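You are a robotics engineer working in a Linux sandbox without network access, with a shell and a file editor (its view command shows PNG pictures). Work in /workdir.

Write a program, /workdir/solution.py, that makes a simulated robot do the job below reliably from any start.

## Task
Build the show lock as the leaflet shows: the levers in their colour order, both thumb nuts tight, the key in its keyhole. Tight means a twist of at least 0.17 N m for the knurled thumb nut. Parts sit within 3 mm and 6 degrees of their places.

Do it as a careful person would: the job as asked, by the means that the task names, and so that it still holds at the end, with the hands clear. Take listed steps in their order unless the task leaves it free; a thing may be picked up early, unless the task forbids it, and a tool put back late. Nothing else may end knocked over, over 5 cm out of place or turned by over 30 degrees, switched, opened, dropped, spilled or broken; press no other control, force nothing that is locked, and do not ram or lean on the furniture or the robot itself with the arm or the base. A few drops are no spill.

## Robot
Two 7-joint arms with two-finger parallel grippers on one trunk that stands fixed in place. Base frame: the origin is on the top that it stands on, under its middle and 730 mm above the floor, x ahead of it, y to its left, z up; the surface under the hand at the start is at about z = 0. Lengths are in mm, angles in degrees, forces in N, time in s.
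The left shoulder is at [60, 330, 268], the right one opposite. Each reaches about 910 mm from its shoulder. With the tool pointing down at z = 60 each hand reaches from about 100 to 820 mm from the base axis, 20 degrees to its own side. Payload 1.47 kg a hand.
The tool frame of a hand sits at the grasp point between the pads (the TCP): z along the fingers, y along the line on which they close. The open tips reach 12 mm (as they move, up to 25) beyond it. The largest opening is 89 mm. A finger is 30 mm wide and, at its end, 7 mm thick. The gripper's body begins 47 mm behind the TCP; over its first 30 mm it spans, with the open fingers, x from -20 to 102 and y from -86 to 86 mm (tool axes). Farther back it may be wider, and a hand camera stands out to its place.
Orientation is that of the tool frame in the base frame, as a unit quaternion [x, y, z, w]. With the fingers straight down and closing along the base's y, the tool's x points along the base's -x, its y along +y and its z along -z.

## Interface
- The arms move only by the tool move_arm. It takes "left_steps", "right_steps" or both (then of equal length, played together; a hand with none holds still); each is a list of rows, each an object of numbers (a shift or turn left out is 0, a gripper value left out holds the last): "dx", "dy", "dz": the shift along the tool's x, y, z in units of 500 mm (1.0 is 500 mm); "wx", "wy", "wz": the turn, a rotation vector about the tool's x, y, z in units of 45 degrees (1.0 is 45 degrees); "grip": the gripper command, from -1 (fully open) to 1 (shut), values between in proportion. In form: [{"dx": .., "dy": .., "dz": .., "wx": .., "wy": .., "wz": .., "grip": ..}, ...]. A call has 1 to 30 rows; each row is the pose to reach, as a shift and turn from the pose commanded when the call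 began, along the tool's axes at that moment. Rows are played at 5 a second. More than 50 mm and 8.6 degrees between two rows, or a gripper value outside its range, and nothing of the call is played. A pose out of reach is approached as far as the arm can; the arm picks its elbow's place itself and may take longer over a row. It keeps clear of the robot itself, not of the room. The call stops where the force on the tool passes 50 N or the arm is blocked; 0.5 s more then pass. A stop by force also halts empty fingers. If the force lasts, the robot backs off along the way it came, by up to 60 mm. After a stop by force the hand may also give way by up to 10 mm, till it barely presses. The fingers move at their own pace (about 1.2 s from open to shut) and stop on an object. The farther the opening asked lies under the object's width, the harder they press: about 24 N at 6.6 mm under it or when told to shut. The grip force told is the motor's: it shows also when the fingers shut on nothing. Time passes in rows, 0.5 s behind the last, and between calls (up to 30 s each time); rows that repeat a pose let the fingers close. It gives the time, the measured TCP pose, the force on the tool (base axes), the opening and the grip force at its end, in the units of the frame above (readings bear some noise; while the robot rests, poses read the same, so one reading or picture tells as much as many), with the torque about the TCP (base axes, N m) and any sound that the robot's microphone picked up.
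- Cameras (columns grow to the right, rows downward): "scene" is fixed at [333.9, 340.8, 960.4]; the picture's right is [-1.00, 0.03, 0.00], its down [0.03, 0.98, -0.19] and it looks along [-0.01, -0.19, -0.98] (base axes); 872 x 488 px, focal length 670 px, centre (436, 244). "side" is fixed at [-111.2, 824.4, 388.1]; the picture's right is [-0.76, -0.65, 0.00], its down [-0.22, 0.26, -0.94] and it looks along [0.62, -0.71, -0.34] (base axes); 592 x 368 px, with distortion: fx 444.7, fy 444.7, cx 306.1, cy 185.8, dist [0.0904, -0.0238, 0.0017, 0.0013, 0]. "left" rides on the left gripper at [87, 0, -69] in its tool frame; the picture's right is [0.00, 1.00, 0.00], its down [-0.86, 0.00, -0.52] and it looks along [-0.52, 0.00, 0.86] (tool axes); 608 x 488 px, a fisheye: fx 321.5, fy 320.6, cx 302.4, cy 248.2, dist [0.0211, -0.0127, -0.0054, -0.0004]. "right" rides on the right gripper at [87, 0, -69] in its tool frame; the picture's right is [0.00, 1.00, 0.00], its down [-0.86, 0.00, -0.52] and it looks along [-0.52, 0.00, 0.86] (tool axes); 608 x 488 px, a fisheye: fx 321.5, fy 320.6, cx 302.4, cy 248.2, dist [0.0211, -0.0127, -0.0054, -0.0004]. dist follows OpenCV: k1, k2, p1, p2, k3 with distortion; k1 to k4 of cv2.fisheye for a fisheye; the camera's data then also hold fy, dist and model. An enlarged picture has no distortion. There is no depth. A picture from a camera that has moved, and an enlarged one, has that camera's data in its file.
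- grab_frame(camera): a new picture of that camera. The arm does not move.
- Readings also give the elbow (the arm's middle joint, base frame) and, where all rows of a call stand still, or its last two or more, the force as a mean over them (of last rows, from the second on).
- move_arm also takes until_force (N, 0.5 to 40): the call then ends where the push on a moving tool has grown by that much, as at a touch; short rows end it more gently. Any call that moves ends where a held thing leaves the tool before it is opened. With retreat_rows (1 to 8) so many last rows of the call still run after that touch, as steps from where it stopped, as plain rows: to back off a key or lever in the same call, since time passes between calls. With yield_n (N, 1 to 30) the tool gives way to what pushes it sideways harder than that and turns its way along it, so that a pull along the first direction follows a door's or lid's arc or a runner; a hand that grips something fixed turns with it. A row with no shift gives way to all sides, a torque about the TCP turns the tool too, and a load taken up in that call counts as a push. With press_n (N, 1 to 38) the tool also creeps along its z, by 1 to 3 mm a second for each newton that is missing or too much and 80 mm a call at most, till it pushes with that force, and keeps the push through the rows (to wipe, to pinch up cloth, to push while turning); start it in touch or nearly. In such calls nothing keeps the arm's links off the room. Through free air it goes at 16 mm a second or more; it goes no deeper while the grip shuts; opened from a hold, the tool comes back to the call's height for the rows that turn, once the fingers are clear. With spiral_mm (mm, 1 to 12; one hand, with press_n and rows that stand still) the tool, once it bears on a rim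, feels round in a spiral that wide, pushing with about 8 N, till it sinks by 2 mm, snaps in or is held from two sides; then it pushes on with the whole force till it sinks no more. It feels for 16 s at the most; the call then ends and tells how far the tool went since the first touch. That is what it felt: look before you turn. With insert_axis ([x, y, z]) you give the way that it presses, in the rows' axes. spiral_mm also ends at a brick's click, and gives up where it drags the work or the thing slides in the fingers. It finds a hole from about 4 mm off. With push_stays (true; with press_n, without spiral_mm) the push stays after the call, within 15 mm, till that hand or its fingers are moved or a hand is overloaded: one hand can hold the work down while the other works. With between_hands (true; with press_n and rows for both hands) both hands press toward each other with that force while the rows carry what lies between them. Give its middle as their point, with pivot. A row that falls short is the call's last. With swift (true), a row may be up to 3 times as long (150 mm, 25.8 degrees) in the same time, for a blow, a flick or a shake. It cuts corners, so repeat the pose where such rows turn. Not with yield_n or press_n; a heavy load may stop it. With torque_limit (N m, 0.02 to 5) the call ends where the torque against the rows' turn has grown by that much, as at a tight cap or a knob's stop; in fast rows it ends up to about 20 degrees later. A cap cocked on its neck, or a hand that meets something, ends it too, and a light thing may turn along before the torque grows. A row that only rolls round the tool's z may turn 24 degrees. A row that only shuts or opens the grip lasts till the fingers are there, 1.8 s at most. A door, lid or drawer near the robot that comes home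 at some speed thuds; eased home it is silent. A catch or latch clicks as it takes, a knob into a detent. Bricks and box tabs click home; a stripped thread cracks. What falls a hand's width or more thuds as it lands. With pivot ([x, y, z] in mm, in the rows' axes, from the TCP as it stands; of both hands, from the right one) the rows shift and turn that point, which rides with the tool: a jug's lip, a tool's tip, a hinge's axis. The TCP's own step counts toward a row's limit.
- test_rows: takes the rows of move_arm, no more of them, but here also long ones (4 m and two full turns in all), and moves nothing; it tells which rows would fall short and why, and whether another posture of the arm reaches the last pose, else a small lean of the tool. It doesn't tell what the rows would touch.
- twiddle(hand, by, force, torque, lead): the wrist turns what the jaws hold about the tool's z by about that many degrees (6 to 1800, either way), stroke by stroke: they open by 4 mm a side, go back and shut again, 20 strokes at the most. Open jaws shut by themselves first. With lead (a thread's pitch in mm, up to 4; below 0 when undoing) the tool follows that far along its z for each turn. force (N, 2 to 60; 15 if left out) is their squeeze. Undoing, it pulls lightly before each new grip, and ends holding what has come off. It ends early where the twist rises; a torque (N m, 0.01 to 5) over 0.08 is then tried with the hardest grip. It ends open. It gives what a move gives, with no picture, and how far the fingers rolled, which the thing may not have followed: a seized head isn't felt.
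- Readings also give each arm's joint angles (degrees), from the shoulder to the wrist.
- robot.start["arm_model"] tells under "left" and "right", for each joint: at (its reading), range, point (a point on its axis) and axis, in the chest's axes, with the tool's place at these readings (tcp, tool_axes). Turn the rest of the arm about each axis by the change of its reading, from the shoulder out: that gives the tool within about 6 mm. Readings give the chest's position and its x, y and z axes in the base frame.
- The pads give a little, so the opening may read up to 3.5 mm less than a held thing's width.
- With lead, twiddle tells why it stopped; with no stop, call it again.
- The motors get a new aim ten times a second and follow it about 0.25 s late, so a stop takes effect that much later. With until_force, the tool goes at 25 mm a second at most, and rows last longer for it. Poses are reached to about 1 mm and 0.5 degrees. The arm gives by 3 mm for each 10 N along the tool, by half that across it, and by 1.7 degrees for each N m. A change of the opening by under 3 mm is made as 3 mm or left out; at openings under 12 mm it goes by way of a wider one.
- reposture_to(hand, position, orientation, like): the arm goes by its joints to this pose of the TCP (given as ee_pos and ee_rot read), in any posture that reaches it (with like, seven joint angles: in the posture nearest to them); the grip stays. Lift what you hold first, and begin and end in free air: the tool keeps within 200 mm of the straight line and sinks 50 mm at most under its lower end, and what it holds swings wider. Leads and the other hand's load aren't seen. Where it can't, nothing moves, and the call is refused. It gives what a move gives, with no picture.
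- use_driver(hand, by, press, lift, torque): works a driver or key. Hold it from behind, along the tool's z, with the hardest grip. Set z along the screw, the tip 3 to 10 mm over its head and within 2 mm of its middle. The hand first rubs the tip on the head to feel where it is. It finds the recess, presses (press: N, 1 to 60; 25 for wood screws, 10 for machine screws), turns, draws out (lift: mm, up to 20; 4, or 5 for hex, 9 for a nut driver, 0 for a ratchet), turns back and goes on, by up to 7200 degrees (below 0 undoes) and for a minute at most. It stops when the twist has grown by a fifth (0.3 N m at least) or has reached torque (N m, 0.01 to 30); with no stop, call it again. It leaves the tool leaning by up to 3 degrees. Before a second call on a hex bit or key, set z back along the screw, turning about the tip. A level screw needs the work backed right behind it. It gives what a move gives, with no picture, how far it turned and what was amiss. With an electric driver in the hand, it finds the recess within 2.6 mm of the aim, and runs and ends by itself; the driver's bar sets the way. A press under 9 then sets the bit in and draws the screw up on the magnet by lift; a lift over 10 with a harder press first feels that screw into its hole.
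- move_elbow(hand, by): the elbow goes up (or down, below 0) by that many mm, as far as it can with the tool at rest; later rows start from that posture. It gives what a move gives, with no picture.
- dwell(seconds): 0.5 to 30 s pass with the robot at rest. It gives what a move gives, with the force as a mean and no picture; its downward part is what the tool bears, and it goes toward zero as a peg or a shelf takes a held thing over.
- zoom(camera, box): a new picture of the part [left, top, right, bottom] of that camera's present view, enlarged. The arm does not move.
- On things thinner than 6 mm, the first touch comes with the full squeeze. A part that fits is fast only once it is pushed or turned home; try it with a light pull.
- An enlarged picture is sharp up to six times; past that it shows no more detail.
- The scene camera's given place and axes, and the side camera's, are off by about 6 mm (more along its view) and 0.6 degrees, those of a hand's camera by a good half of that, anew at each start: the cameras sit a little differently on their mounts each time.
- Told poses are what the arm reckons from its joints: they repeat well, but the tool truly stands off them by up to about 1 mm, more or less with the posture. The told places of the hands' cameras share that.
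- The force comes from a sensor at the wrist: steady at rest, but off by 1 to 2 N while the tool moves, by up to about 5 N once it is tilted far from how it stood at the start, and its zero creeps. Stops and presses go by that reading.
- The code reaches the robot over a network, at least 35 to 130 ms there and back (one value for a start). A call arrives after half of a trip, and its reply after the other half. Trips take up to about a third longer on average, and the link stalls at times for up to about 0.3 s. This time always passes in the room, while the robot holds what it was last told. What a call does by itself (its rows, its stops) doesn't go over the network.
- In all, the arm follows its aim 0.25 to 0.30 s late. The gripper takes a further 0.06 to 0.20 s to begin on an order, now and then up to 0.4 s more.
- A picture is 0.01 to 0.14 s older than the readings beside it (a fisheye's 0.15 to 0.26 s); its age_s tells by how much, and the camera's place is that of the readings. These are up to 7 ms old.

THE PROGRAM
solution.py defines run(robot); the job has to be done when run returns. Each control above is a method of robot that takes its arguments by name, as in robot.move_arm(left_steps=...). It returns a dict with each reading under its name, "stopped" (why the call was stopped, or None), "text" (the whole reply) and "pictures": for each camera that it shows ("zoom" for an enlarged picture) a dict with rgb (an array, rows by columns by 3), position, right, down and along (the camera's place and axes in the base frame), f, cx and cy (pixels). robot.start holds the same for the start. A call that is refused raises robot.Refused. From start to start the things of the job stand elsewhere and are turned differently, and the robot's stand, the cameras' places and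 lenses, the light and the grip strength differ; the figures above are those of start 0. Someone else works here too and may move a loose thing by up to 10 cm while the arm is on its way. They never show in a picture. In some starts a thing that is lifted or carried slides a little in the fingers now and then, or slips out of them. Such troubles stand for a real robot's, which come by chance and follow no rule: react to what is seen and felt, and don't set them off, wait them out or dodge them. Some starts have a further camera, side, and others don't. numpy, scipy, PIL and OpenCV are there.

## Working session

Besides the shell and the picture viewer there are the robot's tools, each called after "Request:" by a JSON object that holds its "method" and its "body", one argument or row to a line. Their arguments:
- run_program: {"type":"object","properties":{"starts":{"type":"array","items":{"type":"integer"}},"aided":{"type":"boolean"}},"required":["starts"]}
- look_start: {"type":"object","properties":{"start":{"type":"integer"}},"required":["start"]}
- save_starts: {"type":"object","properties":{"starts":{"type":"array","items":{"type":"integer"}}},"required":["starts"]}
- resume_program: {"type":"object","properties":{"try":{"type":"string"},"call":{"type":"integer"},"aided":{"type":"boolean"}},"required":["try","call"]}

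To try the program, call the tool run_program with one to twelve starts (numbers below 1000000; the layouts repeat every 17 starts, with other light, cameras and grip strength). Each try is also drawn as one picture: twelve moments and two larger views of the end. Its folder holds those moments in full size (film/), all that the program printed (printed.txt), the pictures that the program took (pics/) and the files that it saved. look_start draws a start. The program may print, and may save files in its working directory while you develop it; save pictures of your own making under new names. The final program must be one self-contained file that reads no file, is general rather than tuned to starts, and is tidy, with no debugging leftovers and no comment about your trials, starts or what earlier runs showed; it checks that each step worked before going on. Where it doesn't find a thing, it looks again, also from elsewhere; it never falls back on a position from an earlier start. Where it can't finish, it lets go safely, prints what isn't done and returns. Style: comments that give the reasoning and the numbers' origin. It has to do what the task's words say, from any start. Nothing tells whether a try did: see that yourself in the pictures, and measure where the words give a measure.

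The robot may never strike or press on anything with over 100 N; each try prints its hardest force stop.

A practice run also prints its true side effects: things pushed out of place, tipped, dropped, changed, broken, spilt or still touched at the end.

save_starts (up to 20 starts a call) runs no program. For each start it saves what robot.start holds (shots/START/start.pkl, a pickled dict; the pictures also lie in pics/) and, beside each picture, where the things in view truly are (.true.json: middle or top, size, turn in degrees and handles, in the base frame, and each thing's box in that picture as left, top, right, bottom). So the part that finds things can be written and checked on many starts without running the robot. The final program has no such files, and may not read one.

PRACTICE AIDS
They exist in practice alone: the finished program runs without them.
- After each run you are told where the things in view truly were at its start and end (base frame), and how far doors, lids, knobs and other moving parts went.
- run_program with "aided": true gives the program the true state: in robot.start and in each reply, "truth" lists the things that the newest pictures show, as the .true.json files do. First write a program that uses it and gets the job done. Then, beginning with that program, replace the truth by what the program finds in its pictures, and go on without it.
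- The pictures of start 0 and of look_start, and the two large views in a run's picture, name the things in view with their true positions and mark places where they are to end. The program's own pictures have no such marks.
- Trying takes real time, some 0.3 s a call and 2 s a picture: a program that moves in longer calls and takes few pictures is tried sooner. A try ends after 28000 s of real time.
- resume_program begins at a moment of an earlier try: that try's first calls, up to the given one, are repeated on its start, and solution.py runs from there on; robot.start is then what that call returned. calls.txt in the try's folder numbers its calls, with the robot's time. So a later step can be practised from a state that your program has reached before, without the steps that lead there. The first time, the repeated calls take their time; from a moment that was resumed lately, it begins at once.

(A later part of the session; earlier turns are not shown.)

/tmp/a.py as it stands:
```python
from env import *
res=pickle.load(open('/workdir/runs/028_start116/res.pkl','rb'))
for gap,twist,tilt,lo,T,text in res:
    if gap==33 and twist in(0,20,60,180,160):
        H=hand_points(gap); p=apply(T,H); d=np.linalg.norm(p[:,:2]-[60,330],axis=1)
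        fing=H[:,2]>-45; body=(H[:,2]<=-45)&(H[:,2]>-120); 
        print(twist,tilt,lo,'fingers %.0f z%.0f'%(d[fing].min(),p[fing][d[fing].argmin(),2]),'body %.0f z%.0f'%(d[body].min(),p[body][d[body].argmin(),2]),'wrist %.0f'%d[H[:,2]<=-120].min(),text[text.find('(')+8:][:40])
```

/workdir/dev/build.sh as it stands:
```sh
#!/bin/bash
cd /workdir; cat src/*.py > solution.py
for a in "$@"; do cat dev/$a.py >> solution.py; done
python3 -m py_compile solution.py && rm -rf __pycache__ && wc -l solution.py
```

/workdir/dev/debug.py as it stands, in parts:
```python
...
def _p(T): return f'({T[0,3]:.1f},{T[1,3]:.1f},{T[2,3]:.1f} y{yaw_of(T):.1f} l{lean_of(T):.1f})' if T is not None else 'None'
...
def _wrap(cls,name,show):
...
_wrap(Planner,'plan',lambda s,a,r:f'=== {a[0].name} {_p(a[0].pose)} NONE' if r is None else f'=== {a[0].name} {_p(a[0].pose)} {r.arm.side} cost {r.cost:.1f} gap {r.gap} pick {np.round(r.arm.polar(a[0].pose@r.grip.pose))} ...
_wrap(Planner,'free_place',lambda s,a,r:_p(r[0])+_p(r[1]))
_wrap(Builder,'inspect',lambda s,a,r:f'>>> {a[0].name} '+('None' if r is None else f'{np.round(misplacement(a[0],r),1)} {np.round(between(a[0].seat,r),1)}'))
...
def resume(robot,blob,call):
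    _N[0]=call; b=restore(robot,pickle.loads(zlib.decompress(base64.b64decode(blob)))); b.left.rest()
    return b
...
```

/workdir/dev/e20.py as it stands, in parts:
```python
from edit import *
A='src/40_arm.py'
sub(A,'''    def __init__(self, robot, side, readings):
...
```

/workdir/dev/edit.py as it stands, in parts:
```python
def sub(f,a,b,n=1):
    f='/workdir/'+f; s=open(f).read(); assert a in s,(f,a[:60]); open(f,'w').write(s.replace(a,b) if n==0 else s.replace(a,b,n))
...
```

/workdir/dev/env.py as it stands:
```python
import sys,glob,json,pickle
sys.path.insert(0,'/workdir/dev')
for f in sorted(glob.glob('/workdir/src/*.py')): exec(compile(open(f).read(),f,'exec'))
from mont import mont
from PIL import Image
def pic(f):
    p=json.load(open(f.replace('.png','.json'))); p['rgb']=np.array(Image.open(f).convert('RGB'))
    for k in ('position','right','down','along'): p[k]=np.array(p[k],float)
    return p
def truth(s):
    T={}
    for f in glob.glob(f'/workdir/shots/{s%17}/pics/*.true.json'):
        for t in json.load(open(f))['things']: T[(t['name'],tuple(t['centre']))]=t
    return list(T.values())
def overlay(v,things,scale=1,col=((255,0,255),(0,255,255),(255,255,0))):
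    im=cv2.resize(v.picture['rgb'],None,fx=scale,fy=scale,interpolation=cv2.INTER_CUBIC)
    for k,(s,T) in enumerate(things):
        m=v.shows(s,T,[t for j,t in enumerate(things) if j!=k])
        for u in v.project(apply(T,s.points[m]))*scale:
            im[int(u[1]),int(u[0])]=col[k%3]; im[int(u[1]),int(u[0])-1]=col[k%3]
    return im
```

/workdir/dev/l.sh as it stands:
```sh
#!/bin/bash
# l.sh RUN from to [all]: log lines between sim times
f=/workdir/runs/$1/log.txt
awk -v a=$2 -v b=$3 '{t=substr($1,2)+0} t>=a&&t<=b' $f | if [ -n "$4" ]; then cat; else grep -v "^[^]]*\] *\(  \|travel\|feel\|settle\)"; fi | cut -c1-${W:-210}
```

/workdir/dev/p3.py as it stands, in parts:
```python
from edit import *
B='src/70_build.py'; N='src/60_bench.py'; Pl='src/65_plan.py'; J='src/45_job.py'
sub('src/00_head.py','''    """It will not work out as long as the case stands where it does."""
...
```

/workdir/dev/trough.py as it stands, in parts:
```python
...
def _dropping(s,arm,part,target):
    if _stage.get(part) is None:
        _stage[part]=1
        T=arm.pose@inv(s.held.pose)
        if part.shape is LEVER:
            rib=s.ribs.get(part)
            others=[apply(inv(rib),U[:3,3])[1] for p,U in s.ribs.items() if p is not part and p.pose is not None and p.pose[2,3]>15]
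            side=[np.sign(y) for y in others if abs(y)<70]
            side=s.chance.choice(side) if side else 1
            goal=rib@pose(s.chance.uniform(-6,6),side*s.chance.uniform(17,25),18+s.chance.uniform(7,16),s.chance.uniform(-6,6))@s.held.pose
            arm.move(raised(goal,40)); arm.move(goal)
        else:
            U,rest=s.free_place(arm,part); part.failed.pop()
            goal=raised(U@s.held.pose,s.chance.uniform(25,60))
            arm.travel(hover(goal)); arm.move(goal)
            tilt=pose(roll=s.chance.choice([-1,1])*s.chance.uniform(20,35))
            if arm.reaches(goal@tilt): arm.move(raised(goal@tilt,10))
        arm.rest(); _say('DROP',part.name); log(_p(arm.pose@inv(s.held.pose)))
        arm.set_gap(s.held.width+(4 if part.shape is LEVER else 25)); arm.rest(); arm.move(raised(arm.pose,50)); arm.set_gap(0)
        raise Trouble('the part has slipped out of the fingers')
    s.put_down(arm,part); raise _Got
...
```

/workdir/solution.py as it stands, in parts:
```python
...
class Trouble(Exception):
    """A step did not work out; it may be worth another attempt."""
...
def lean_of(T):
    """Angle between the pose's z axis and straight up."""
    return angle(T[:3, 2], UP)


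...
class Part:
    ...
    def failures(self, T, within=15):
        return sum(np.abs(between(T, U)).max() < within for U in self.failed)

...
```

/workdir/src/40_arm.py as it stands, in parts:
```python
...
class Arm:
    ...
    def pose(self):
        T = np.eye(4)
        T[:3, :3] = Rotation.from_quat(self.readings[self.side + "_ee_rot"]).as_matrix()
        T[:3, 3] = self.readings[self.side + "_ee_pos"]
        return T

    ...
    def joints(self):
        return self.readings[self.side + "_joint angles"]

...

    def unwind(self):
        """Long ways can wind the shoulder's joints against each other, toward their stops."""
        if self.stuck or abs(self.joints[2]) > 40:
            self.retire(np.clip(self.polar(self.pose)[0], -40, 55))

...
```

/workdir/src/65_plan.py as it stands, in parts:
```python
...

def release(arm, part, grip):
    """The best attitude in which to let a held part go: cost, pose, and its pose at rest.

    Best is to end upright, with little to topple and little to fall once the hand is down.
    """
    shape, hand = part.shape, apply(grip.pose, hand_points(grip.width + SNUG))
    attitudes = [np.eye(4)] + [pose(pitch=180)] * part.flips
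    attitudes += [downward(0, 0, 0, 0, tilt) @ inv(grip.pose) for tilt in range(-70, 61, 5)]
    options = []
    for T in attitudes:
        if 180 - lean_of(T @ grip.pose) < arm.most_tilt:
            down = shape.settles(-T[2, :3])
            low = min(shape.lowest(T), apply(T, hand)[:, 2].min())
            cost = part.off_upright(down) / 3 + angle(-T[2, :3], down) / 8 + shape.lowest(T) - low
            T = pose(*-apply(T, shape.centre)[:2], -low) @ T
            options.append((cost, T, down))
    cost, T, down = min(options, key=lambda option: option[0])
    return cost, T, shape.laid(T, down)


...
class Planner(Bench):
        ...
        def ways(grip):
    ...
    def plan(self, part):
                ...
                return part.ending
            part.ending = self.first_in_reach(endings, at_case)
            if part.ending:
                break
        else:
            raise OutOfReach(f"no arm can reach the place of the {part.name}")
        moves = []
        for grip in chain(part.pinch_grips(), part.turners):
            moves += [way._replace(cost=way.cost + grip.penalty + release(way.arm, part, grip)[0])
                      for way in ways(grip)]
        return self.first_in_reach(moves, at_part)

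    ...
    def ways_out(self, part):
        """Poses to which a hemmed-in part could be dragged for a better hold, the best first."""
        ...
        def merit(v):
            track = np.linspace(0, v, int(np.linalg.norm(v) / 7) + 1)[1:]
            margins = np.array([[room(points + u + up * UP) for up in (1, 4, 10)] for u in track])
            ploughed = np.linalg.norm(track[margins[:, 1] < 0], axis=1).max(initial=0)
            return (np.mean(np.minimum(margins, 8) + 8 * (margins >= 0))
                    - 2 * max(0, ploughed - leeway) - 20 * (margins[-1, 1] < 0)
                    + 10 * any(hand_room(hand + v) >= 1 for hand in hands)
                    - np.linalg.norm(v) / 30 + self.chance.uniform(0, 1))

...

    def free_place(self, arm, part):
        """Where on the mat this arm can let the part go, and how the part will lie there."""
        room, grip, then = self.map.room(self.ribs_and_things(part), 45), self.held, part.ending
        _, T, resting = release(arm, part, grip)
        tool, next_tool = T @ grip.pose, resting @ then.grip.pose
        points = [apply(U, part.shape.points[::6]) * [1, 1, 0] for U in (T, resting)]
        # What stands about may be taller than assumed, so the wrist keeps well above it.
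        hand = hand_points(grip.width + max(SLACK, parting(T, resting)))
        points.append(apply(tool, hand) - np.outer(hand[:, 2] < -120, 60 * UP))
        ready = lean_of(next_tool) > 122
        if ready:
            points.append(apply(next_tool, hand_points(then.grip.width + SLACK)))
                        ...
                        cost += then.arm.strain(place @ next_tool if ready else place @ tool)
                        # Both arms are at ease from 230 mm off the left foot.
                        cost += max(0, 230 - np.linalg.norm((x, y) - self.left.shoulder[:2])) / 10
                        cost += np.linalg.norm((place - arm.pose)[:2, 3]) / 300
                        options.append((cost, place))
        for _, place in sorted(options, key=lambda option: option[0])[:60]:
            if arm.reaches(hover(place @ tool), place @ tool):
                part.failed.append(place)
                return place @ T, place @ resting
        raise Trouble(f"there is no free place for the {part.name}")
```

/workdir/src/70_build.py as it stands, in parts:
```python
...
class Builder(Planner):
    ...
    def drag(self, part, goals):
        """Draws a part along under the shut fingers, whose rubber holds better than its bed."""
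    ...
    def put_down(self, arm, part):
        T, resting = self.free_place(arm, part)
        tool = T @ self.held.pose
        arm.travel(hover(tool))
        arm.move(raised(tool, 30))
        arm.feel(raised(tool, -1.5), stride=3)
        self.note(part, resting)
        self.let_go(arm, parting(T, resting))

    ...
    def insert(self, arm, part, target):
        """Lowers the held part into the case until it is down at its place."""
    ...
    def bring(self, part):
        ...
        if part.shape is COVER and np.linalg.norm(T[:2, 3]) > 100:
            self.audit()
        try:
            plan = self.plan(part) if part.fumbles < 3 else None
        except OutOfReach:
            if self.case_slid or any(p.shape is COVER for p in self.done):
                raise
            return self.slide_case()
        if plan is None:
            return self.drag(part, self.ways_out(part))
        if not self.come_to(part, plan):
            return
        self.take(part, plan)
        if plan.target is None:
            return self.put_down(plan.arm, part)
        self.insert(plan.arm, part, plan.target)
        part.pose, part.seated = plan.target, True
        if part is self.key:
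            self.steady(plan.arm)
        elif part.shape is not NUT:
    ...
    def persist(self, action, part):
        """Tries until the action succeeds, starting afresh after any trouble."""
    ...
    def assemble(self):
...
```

```bash
cd /workdir; cat dev/offline.py | head -60; ls runs/032_start151/*.pkl; cat dev/t13.py | head -40
```

```text
from env import *
import zlib,re
_src=open('/workdir/dev/debug.py').read()
exec(_src[_src.index('def _all(s)'):_src.index('_install=')],globals())
exec(_src[_src.index('def _p(T)'):_src.index('def _overlay')],globals())
P=_p
def load(f,robot=None): return restore(robot,pickle.loads(zlib.decompress(open(f,'rb').read())))
def states(run): return sorted(glob.glob(f'/workdir/runs/{run}/state_*.pkl'),key=lambda f:int(f.split('_')[-2]))
def shots(run):
    d=f'/workdir/runs/{run}'; calls=[l.split() for l in open(d+'/calls.txt')]
    n=[int(c[0]) for c in calls if len(c)>3 and c[3] in('zoom','grab_frame')]
    files=[f for f in sorted(glob.glob(d+'/pics/*.png'),key=lambda f:int(f.split('/')[-1].split('_')[0])) if not f.split('/')[-1].startswith('000')]
    return dict(zip(n[-len(files):],files))
np.set_printoptions(suppress=True,linewidth=200,precision=2)
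runs/032_start151/state_119_latch.pkl
runs/032_start151/state_147_latch.pkl
runs/032_start151/state_376_latch.pkl
runs/032_start151/state_443_latch.pkl
runs/032_start151/state_481_latch.pkl
runs/032_start151/state_516_latch.pkl
runs/032_start151/state_549_latch.pkl
runs/032_start151/state_582_latch.pkl
runs/032_start151/state_629_latch.pkl
runs/032_start151/state_653_red.pkl
runs/032_start151/state_676_red.pkl
runs/032_start151/state_721_red.pkl
runs/032_start151/state_742_blue.pkl
runs/032_start151/state_773_blue.pkl
runs/032_start151/state_814_blue.pkl
runs/032_start151/state_839_gold.pkl
runs/032_start151/state_863_gold.pkl
runs/032_start151/state_901_gold.pkl
runs/032_start151/state_919_gold.pkl
runs/032_start151/state_933_gold.pkl
runs/032_start151/state_960_gold.pkl
from offline import *
from collections import Counter
Arm.reaches=lambda s,*a:True
Arm.set_gap=lambda s,g:None
Bench.use=lambda s,a:None
def why(b,p):
    room=b.map.room(b.ribs_and_things(p),18); C=Counter()
    for g in chain(p.pinch_grips(),p.grips):
        T=p.pose@g.pose; pts=hand_points(g.width-2); r='ok'
        if lean_of(T)<122: r='lean'
        elif room(apply(T,pts))<0: r='close'
        else:
            pts=hand_points(g.width+5)
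            if room(np.vstack([apply(T@pose(z=-k),pts) for k in (0,15,40)]))<0: r='open'
        bad=[apply(T,q).round() for q in pts if room(apply(T,q)[None])<0][:1]
        C[g.width,r]+=1
        if C[g.width,r]<3: print(g.width,r,P(T),bad)
    print(C)
if __name__=='__main__':
    b=load(states('015_start12')[-1]); [b.map.explain(RIB,T) for T in b.ribs.values()]
    p=b.parts[4]; print(P(p.pose),P(b.ribs[p]),p.shape.lowest(p.pose),p.pose[:3,:3]); why(b,p)
    b=load(states('014_start3')[0]); p=b.key
    for k in range(4): b.parts[k].pose=None
    b.note(p,p.shape.laid(pose(300,330,0,30),p.shape.settles(np.array((1.,0,0))))); why(b,p)
    b=load(states('015_start1')[-1]); p=b.parts[4]; r=b.plan_drag(p,b.case.pose@p.seat); print(r and (r.arm.side,r.cost,P(inv(b.case.pose)@p.pose@r.grip.pose)))
```

```bash
cd /workdir; python3 - <<'E'
import sys; sys.path.insert(0,'/workdir/dev')
from edit import sub
sub('src/40_arm.py','''    def unwind(self):
        """Long ways can wind the shoulder's joints against each other, toward their stops."""
        if self.stuck or abs(self.joints[2]) > 40:''','''    def unwind(self, anyway=False):
        """Long ways can wind the shoulder's joints against each other, toward their stops."""
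        if anyway or self.stuck or abs(self.joints[2]) > 40:''')
sub('src/65_plan.py','def release(arm, part, grip):','def release(part, grip, most_tilt):')
sub('src/65_plan.py','if 180 - lean_of(T @ grip.pose) < arm.most_tilt:','if 180 - lean_of(T @ grip.pose) < most_tilt:')
sub('src/65_plan.py','''            moves += [way._replace(cost=way.cost + grip.penalty + release(way.arm, part, grip)[0])
                      for way in ways(grip)]''','''            for way in ways(grip):
                cost = way.cost + grip.penalty + release(part, grip, way.arm.most_tilt)[0]
                moves.append(way._replace(cost=cost))''')
sub('src/65_plan.py','''    def free_place(self, arm, part):
        """Where on the mat this arm can let the part go, and how the part will lie there."""''','''    def free_place(self, arm, part, most_tilt):
        """Where on the mat this arm can let the part go, if anywhere, and how it will lie there."""''')
sub('src/65_plan.py','_, T, resting = release(arm, part, grip)','_, T, resting = release(part, grip, most_tilt)')
sub('src/65_plan.py','''                return place @ T, place @ resting
        raise Trouble(f"there is no free place for the {part.name}")''','''                return place @ T, place @ resting
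        return None''')
sub('src/65_plan.py','''                    - np.linalg.norm(v) / 30 + self.chance.uniform(0, 1))''','''                    - 5 * part.failures(pose(*v) @ part.pose, within=20)
                    - np.linalg.norm(v) / 30 + self.chance.uniform(0, 1))''')
sub('src/70_build.py','''        T, resting = self.free_place(arm, part)
        tool =''','''        place = self.free_place(arm, part, arm.most_tilt)
        if not place:
            # The lean that is wanted may be out of reach from this posture, or from any.
            arm.unwind(anyway=True)
            place = self.free_place(arm, part, arm.most_tilt) or self.free_place(arm, part, 30)
        if not place:
            raise Trouble(f"there is no free place for the {part.name}")
        T, resting = place
        tool =''')
sub('src/70_build.py','''        if plan is None:
            return self.drag(part, self.ways_out(part))''','''        if plan is None:
            goals = self.ways_out(part)
            part.failed.append(part.pose)
            return self.drag(part, goals)''')
sub('dev/debug.py',"_wrap(Planner,'free_place',lambda s,a,r:_p(r[0])+_p(r[1]))","_wrap(Planner,'free_place',lambda s,a,r:_p(r[0])+_p(r[1]) if r else 'NONE')")
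sub('dev/trough.py',"s.free_place(arm,part)","s.free_place(arm,part,arm.most_tilt)")
E
grep -n "release(\|free_place(" src/*.py; dev/build.sh; python3 dev/lint.py; awk 'length>100' solution.py; cut -c1-300 dev/res.py; ls dev; sed -n 145,150p runs/032_start151/calls.txt; sed -n 186,191p runs/032_start151/calls.txt
```

```text
src/65_plan.py:30:def release(part, grip, most_tilt):
src/65_plan.py:154:                cost = way.cost + grip.penalty + release(part, grip, way.arm.most_tilt)[0]
src/65_plan.py:213:    def free_place(self, arm, part, most_tilt):
src/65_plan.py:216:        _, T, resting = release(part, grip, most_tilt)
src/70_build.py:137:        place = self.free_place(arm, part, arm.most_tilt)
src/70_build.py:141:            place = self.free_place(arm, part, arm.most_tilt) or self.free_place(arm, part, 30)
2358 solution.py
once only: []
undefined: set()
above.png
build.sh
d_case.py
d_parts.py
d_parts2.py
debug.py
dims.py
drops.py
e1.py
e2.py
e20.py
e21.py
e3.py
e4.py
e5.py
e6.py
edit.py
env.py
fix0.pkl
gather.py
ins.py
keytest.py
l.sh
lg.sh
lint.py
logs.py
mkres.py
mont.py
nutprobe.py
offline.py
om.py
ortho.py
p1.py
p2.py
p3.py
p_fine.py
p_reach.py
p_reach2.py
pm.py
probe_foot.py
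probe_lib.py
probe_short.py
t1.py
t10.py
t11.py
t12.py
t13.py
t14.py
t15.py
t16.py
t17.py
t18.py
t2.py
t20.py
t21.py
t23.py
t3.py
t4.py
t5.py
t6.py
t7.py
t8.py
t9.py
t_cal.py
t_col.py
t_held.py
t_lab.py
t_p2.py
t_patch.py
t_rank.py
t_ring.py
t_seat.py
t_seat2.py
torque.py
trough.py
upset.py
145 247.1 s dwell
146 248.6 s move_arm
147 250.8 s move_arm
148 251.0 s test_rows
149 254.5 s move_arm
150 255.6 s dwell
186 343.5 s move_arm
187 343.7 s zoom
188 347.0 s move_arm
189 347.3 s test_rows
190 347.5 s test_rows
191 347.6 s test_rowscut: dev/res.py: No such file or directory
```

```bash
cd /workdir; cat dev/mkres.py
```

```text
# usage: mkres.py rundir partname  -> dev/res.py ; build with: dev/build.sh debug res
import sys,glob,base64
f=sorted(glob.glob(f'/workdir/runs/{sys.argv[1]}/state_*_{sys.argv[2]}.pkl'),key=lambda f:int(f.split('_')[-2]))[int(sys.argv[3]) if len(sys.argv)>3 else 0]; call=int(f.split('_')[-2])
open('/workdir/dev/res.py','w').write(f"\n_BLOB={base64.b64encode(open(f,'rb').read())!r}\ndef _run(robot):\n    resume(robot,_BLOB,{call}+1).assemble()\n"); print('resume at call',call)
```

```bash
cd /workdir; python3 dev/mkres.py 032_start151 latch 1; python3 - <<'E'
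s=open('/workdir/dev/res.py').read()
s=s.replace("    resume(robot,_BLOB,147+1).assemble()\n","""    b=resume(robot,_BLOB,147+1)
    class Got(Exception): pass
    def got(*a): raise Got
    Builder.insert=got
    try: b.persist(b.install,b.parts[0])
    except Got: print('GOT')
""")
open('/workdir/dev/res.py','w').write(s)
E
tail -n 8 dev/res.py | cut -c1-120; dev/build.sh debug res
```

```text
resume at call 147
_BLOB=b'eJzs3XmgnVV5L2DCoAiK2OsAiKK1Kk5UxXlgH0GJGEAGJwSJARISCiRmQIjgjIjGofVgBa8WcCiO6MWJSj3x4lyVVltwuFqsilQU6ogz95ycICHD
def _run(robot):
    b=resume(robot,_BLOB,147+1)
    class Got(Exception): pass
    def got(*a): raise Got
    Builder.insert=got
    try: b.persist(b.install,b.parts[0])
    except Got: print('GOT')
2480 solution.py
```

Request:
{"method": "resume_program", "body": {
  "try": "032_start151",
  "call": 147,
  "aided": true
}}

```text
start 151: the program ran to its end; ended at 544 s after 168 calls; force stops 0; side effects: ll latch is still touched; picture: runs/033_start151/film.png
truly, at the start (base frame, mm): show lock case middle [264.0, 111.0, 31.0], turned -90.0 degrees; lock bolt middle [355.0, 50.0, 10.0], turned 88.0 degrees; red lock lever middle [428.0, 215.0, 20.0], turned 0.0 degrees; blue lock lever middle [428.0, 111.0, 20.0], turned 0.0 degrees; gold lock lever middle [428.0, 7.0, 20.0], turned 0.0 degrees; green lock lever middle [428.0, 163.0, 20.0], turned 0.0 degrees; purple lock lever middle [428.0, 59.0, 20.0], turned 0.0 degrees; pivot collar middle [90.0, 72.0, 21.0], turned -97.0 degrees; latch bar middle [355.0, 318.0, 10.0], turned -112.0 degrees; handle follower middle [401.0, -110.0, 16.0], turned -88.0 degrees; keyway sleeve middle [433.0, -50.0, 12.0], turned -67.0 degrees; clear lock cover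 middle [302.0, -116.0, 28.0], turned -83.0 degrees; show lock key middle [427.0, 302.0, 45.0], turned -90.0 degrees; knurled thumb nut middle [239.0, 389.0, 7.0], turned 91.0 degrees; knurled thumb nut middle [155.0, 156.0, 7.0], turned 87.0 degrees; key block middle [424.0, 302.0, 15.0], turned -90.0 degrees
truly, at the end (base frame, mm): show lock case middle [264.0, 111.0, 31.0], turned -90.0 degrees; lock bolt middle [355.0, 50.0, 10.0], turned 88.0 degrees; red lock lever middle [428.0, 215.0, 20.0], turned 0.0 degrees; blue lock lever middle [428.0, 111.0, 20.0], turned 0.0 degrees; gold lock lever middle [428.0, 7.0, 20.0], turned 0.0 degrees; green lock lever middle [428.0, 163.0, 20.0], turned 0.0 degrees; purple lock lever middle [428.0, 59.0, 20.0], turned 0.0 degrees; pivot collar middle [90.0, 72.0, 21.0], turned -97.0 degrees; latch bar middle [316.0, 332.0, 126.0], turned 29.0 degrees; handle follower middle [401.0, -110.0, 16.0], turned -88.0 degrees; keyway sleeve middle [433.0, -50.0, 12.0], turned -67.0 degrees; clear lock cover middle [302.0, -116.0, 28.0], turned -83.0 degrees; show lock key middle [427.0, 302.0, 45.0], turned -90.0 degrees; knurled thumb nut middle [239.0, 389.0, 7.0], turned 91.0 degrees; knurled thumb nut middle [155.0, 156.0, 7.0], turned 87.0 degrees; key block middle [424.0, 302.0, 15.0], turned -90.0 degrees
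[427s c266] Another attempt is needed: the fingers do not hold the latch bar as they should.
[544s c316] GOT
[544s c316] real 444 s, cpu 93
```

```bash
cd /workdir; dev/build.sh; python3 dev/lint.py; W=190 dev/l.sh 033_start151 300 550 | grep -v "fallen?"; grep -n "reposture" runs/033_start151/log.txt | cut -c1-60
```

```text
2358 solution.py
once only: []
undefined: set()
[306s c167] confirm latch bar True (350.8,283.3,7.2 y-116.9 l88.9)
[306s c167] find latch bar (350.8,283.3,7.2 y-116.9 l88.9)
[327s c177] plan === latch bar (350.8,283.3,7.2 y-116.9 l88.9) left cost 13.4 gap 37.9 pick [-15. 260.  26. 168.   0.   0.  -0.] RELAY w27.9
[348s c190] look_at_held latch bar change [ 0.03 -0.99 -0.06 -0.53 -0.09 -0.61] gap 28.1
[352s c237] free_place NONE
[365s c241] free_place (300.0,243.2,2.3 y1.0 l19.3)(300.0,240.0,0.0 y1.0 l0.0)
[402s c254] plan === latch bar (300.0,240.0,0.0 y1.0 l0.0) right cost 4.6 gap 23.4 pick [ 64. 637.  28. 117.   0.   0.  -0.] place [ 57. 431.  51.  33.]
[427s c266] install TROUBLE the fingers do not hold the latch bar as they should
[427s c266] PRINT Another attempt is needed: the fingers do not hold the latch bar as they should.
[434s c269] recover done
[434s c272] plan === latch bar (299.3,244.7,0.3 y1.2 l0.1) right cost 8.5 gap 23.4 pick [ 64. 640.  33. 117.  -0. -25.  -0.] place [ 57. 433.  55.  33.]
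[496s c293] confirm latch bar True (315.4,332.9,0.0 y28.7 l0.0)
[496s c293] find latch bar (315.4,332.9,0.0 y28.7 l0.0)
[517s c303] plan === latch bar (315.4,332.9,0.0 y28.7 l0.0) left cost 7.1 gap 23.4 pick [   5.  294.   28. -156.   -0.   -0.    0.] place [-52. 382.  51. 142.]
[541s c315] look_at_held latch bar change [ 0.1  -0.03 -0.17  0.17 -0.06 -0.21] gap 14.1
[544s c316] PRINT GOT
[544s c316] PRINT real 444 s, cpu 93
17:[322s c173]    reposture_to {'hand': 'right', 'position':
19:[327s c176]    reposture_to {'hand': 'left', 'position': 
76:[365s c240]    reposture_to {'hand': 'left', 'position': 
82:[402s c251]    reposture_to {'hand': 'left', 'position': 
109:[512s c297]    reposture_to {'hand': 'right', 'position'
111:[517s c300]    reposture_to {'hand': 'left', 'position':
```

```bash
cd /workdir; W=230 dev/l.sh 033_start151 402 470 all; echo; W=230 dev/l.sh 032_start147 185 215 all
```

```text
[402s c251]    reposture_to {'hand': 'left', 'position': [289.43057454041843, 657.6608177155967, 330.0], 'orientation': [0.8870108331782218, 0.46174861323503374, -5.431374888303681e-17, 2.827394806045066e-17], 'like': [-150, 44, 1
[402s c254] plan === latch bar (300.0,240.0,0.0 y1.0 l0.0) right cost 4.6 gap 23.4 pick [ 64. 637.  28. 117.   0.   0.  -0.] place [ 57. 431.  51.  33.]
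[415s c257] travel right [ 64. 637. 145. 117.] J [  37.   44.   40.   77.  -28.   69. -102.] elbow [ 225. -164.  452.]
[416s c259]   fit LATCH 0.93 (299.3,244.7,0.3 y1.2 l0.1)
[421s c262] feel left -0.06 off [-0.24 -0.08 -0.05 -0.03  0.23 -0.14] F [-0.1, -0.4, 0.3]
[425s c265] settle [ 0.26 -0.37  0.34 -0.03  0.23  0.32]
[427s c266] install TROUBLE the fingers do not hold the latch bar as they should
[427s c266] PRINT Another attempt is needed: the fingers do not hold the latch bar as they should.
[434s c269] recover done
[434s c272] plan === latch bar (299.3,244.7,0.3 y1.2 l0.1) right cost 8.5 gap 23.4 pick [ 64. 640.  33. 117.  -0. -25.  -0.] place [ 57. 433.  55.  33.]
[440s c274] travel right [ 67. 627. 141. 114.] J [ 49.  34.  31.  93. -49.  60. -80.] elbow [ 172. -161.  486.]
[441s c276]   fit LATCH 0.07 (311.2,234.6,0.3 y-7.5 l0.1)
[446s c278] travel right [ 67. 623. 198. 139.] J [  48.   60.   43.   38.  -21.  104. -132.] elbow [ 214. -102.  382.]
[447s c280]   fit CASE 0.93 (263.3,110.5,-0.0 y-90.0 l0.2)
[447s c281] fallen? latch bar [290.  35.  12.] True 0.51 (311.4,98.6,38.5 y-91.5 l77.0)
[455s c283] travel right [ 67. 624. 199.  62.] J [ 28.  32.  42.  92.  -3.  55. -64.] elbow [ 207. -210.  497.]
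[456s c285]   fit CASE 0.80 (263.1,110.7,0.0 y-90.0 l0.0)
[456s c286] fallen? latch bar [322. 337.  12.] True 0.93 (315.3,333.1,0.6 y28.7 l1.6)
[456s c287] fallen? latch bar [475. 307.  12.] True 0.57 (450.2,299.2,7.0 y-177.6 l88.1)
[456s c288] fallen? latch bar [299. 245.  23.] True 0.41 (269.5,189.9,9.9 y0.1 l108.4)
[456s c288] fallen? latch bar [299. 245.  23.] False 0.48 (270.1,190.6,11.9 y-0.5 l108.4)

[185s c122] travel right [-25. 400. 330. -90.] J [ 15. -19. -33. 116. -11.  80. 100.] elbow [  15. -372.  559.]
[187s c123]    reposture_to {'hand': 'right', 'position': [422.72311481465994, -498.8473046962798, 330.0], 'orientation': [-0.5372996083468239, 0.8433914458128857, 3.2900112277253217e-17, 5.164283172715045e-17], 'like': [-25.0, -2
[188s c125] travel left [ 55. 400. 330.   0.] J [-149.   45.  121.  113.  -37.   94.   34.] elbow [-79. 464. 495.]
[191s c126]    reposture_to {'hand': 'left', 'position': [289.6305745404185, 657.8608177155967, 330.0], 'orientation': [0.8863087567579339, 0.46309479342161214, -5.4270759100993686e-17, 2.8356377823279105e-17], 'like': [-55.0, -20
[191s c129] plan === latch bar (293.7,306.7,-0.1 y69.4 l0.1) left cost 4.7 gap 23.4 pick [   4.  249.   28. -114.   -0.    0.    0.] place [-25. 288.  51. -66.]
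[202s c132] travel left [   4.  249.  144. -115.] J [  -8.  -41.    4.  166.    3.   55. -117.] elbow [-90. 306. 524.]
[204s c134]   fit LATCH 1.00 (293.9,306.7,-0.1 y69.4 l0.2)
[208s c137] feel left 0.03 off [ 0.28  0.1   0.03  0.07  0.26 -0.37] F [-0.2, 0.1, 0.6]
[210s c138] settle [ 0.03  0.53  0.03 -0.17 -0.19  0.21]
[212s c139] install TROUBLE the fingers do not hold the latch bar as they should
[212s c139] PRINT Another attempt is needed: the fingers do not hold the latch bar as they should.
```

```bash
cd /workdir; cp solution.py keep/solution_034.py; rm -rf keep/src_034; cp -r src keep/src_034; grep -c "DEBUG\|_dropping\|_BLOB" solution.py
```

```text
0
```

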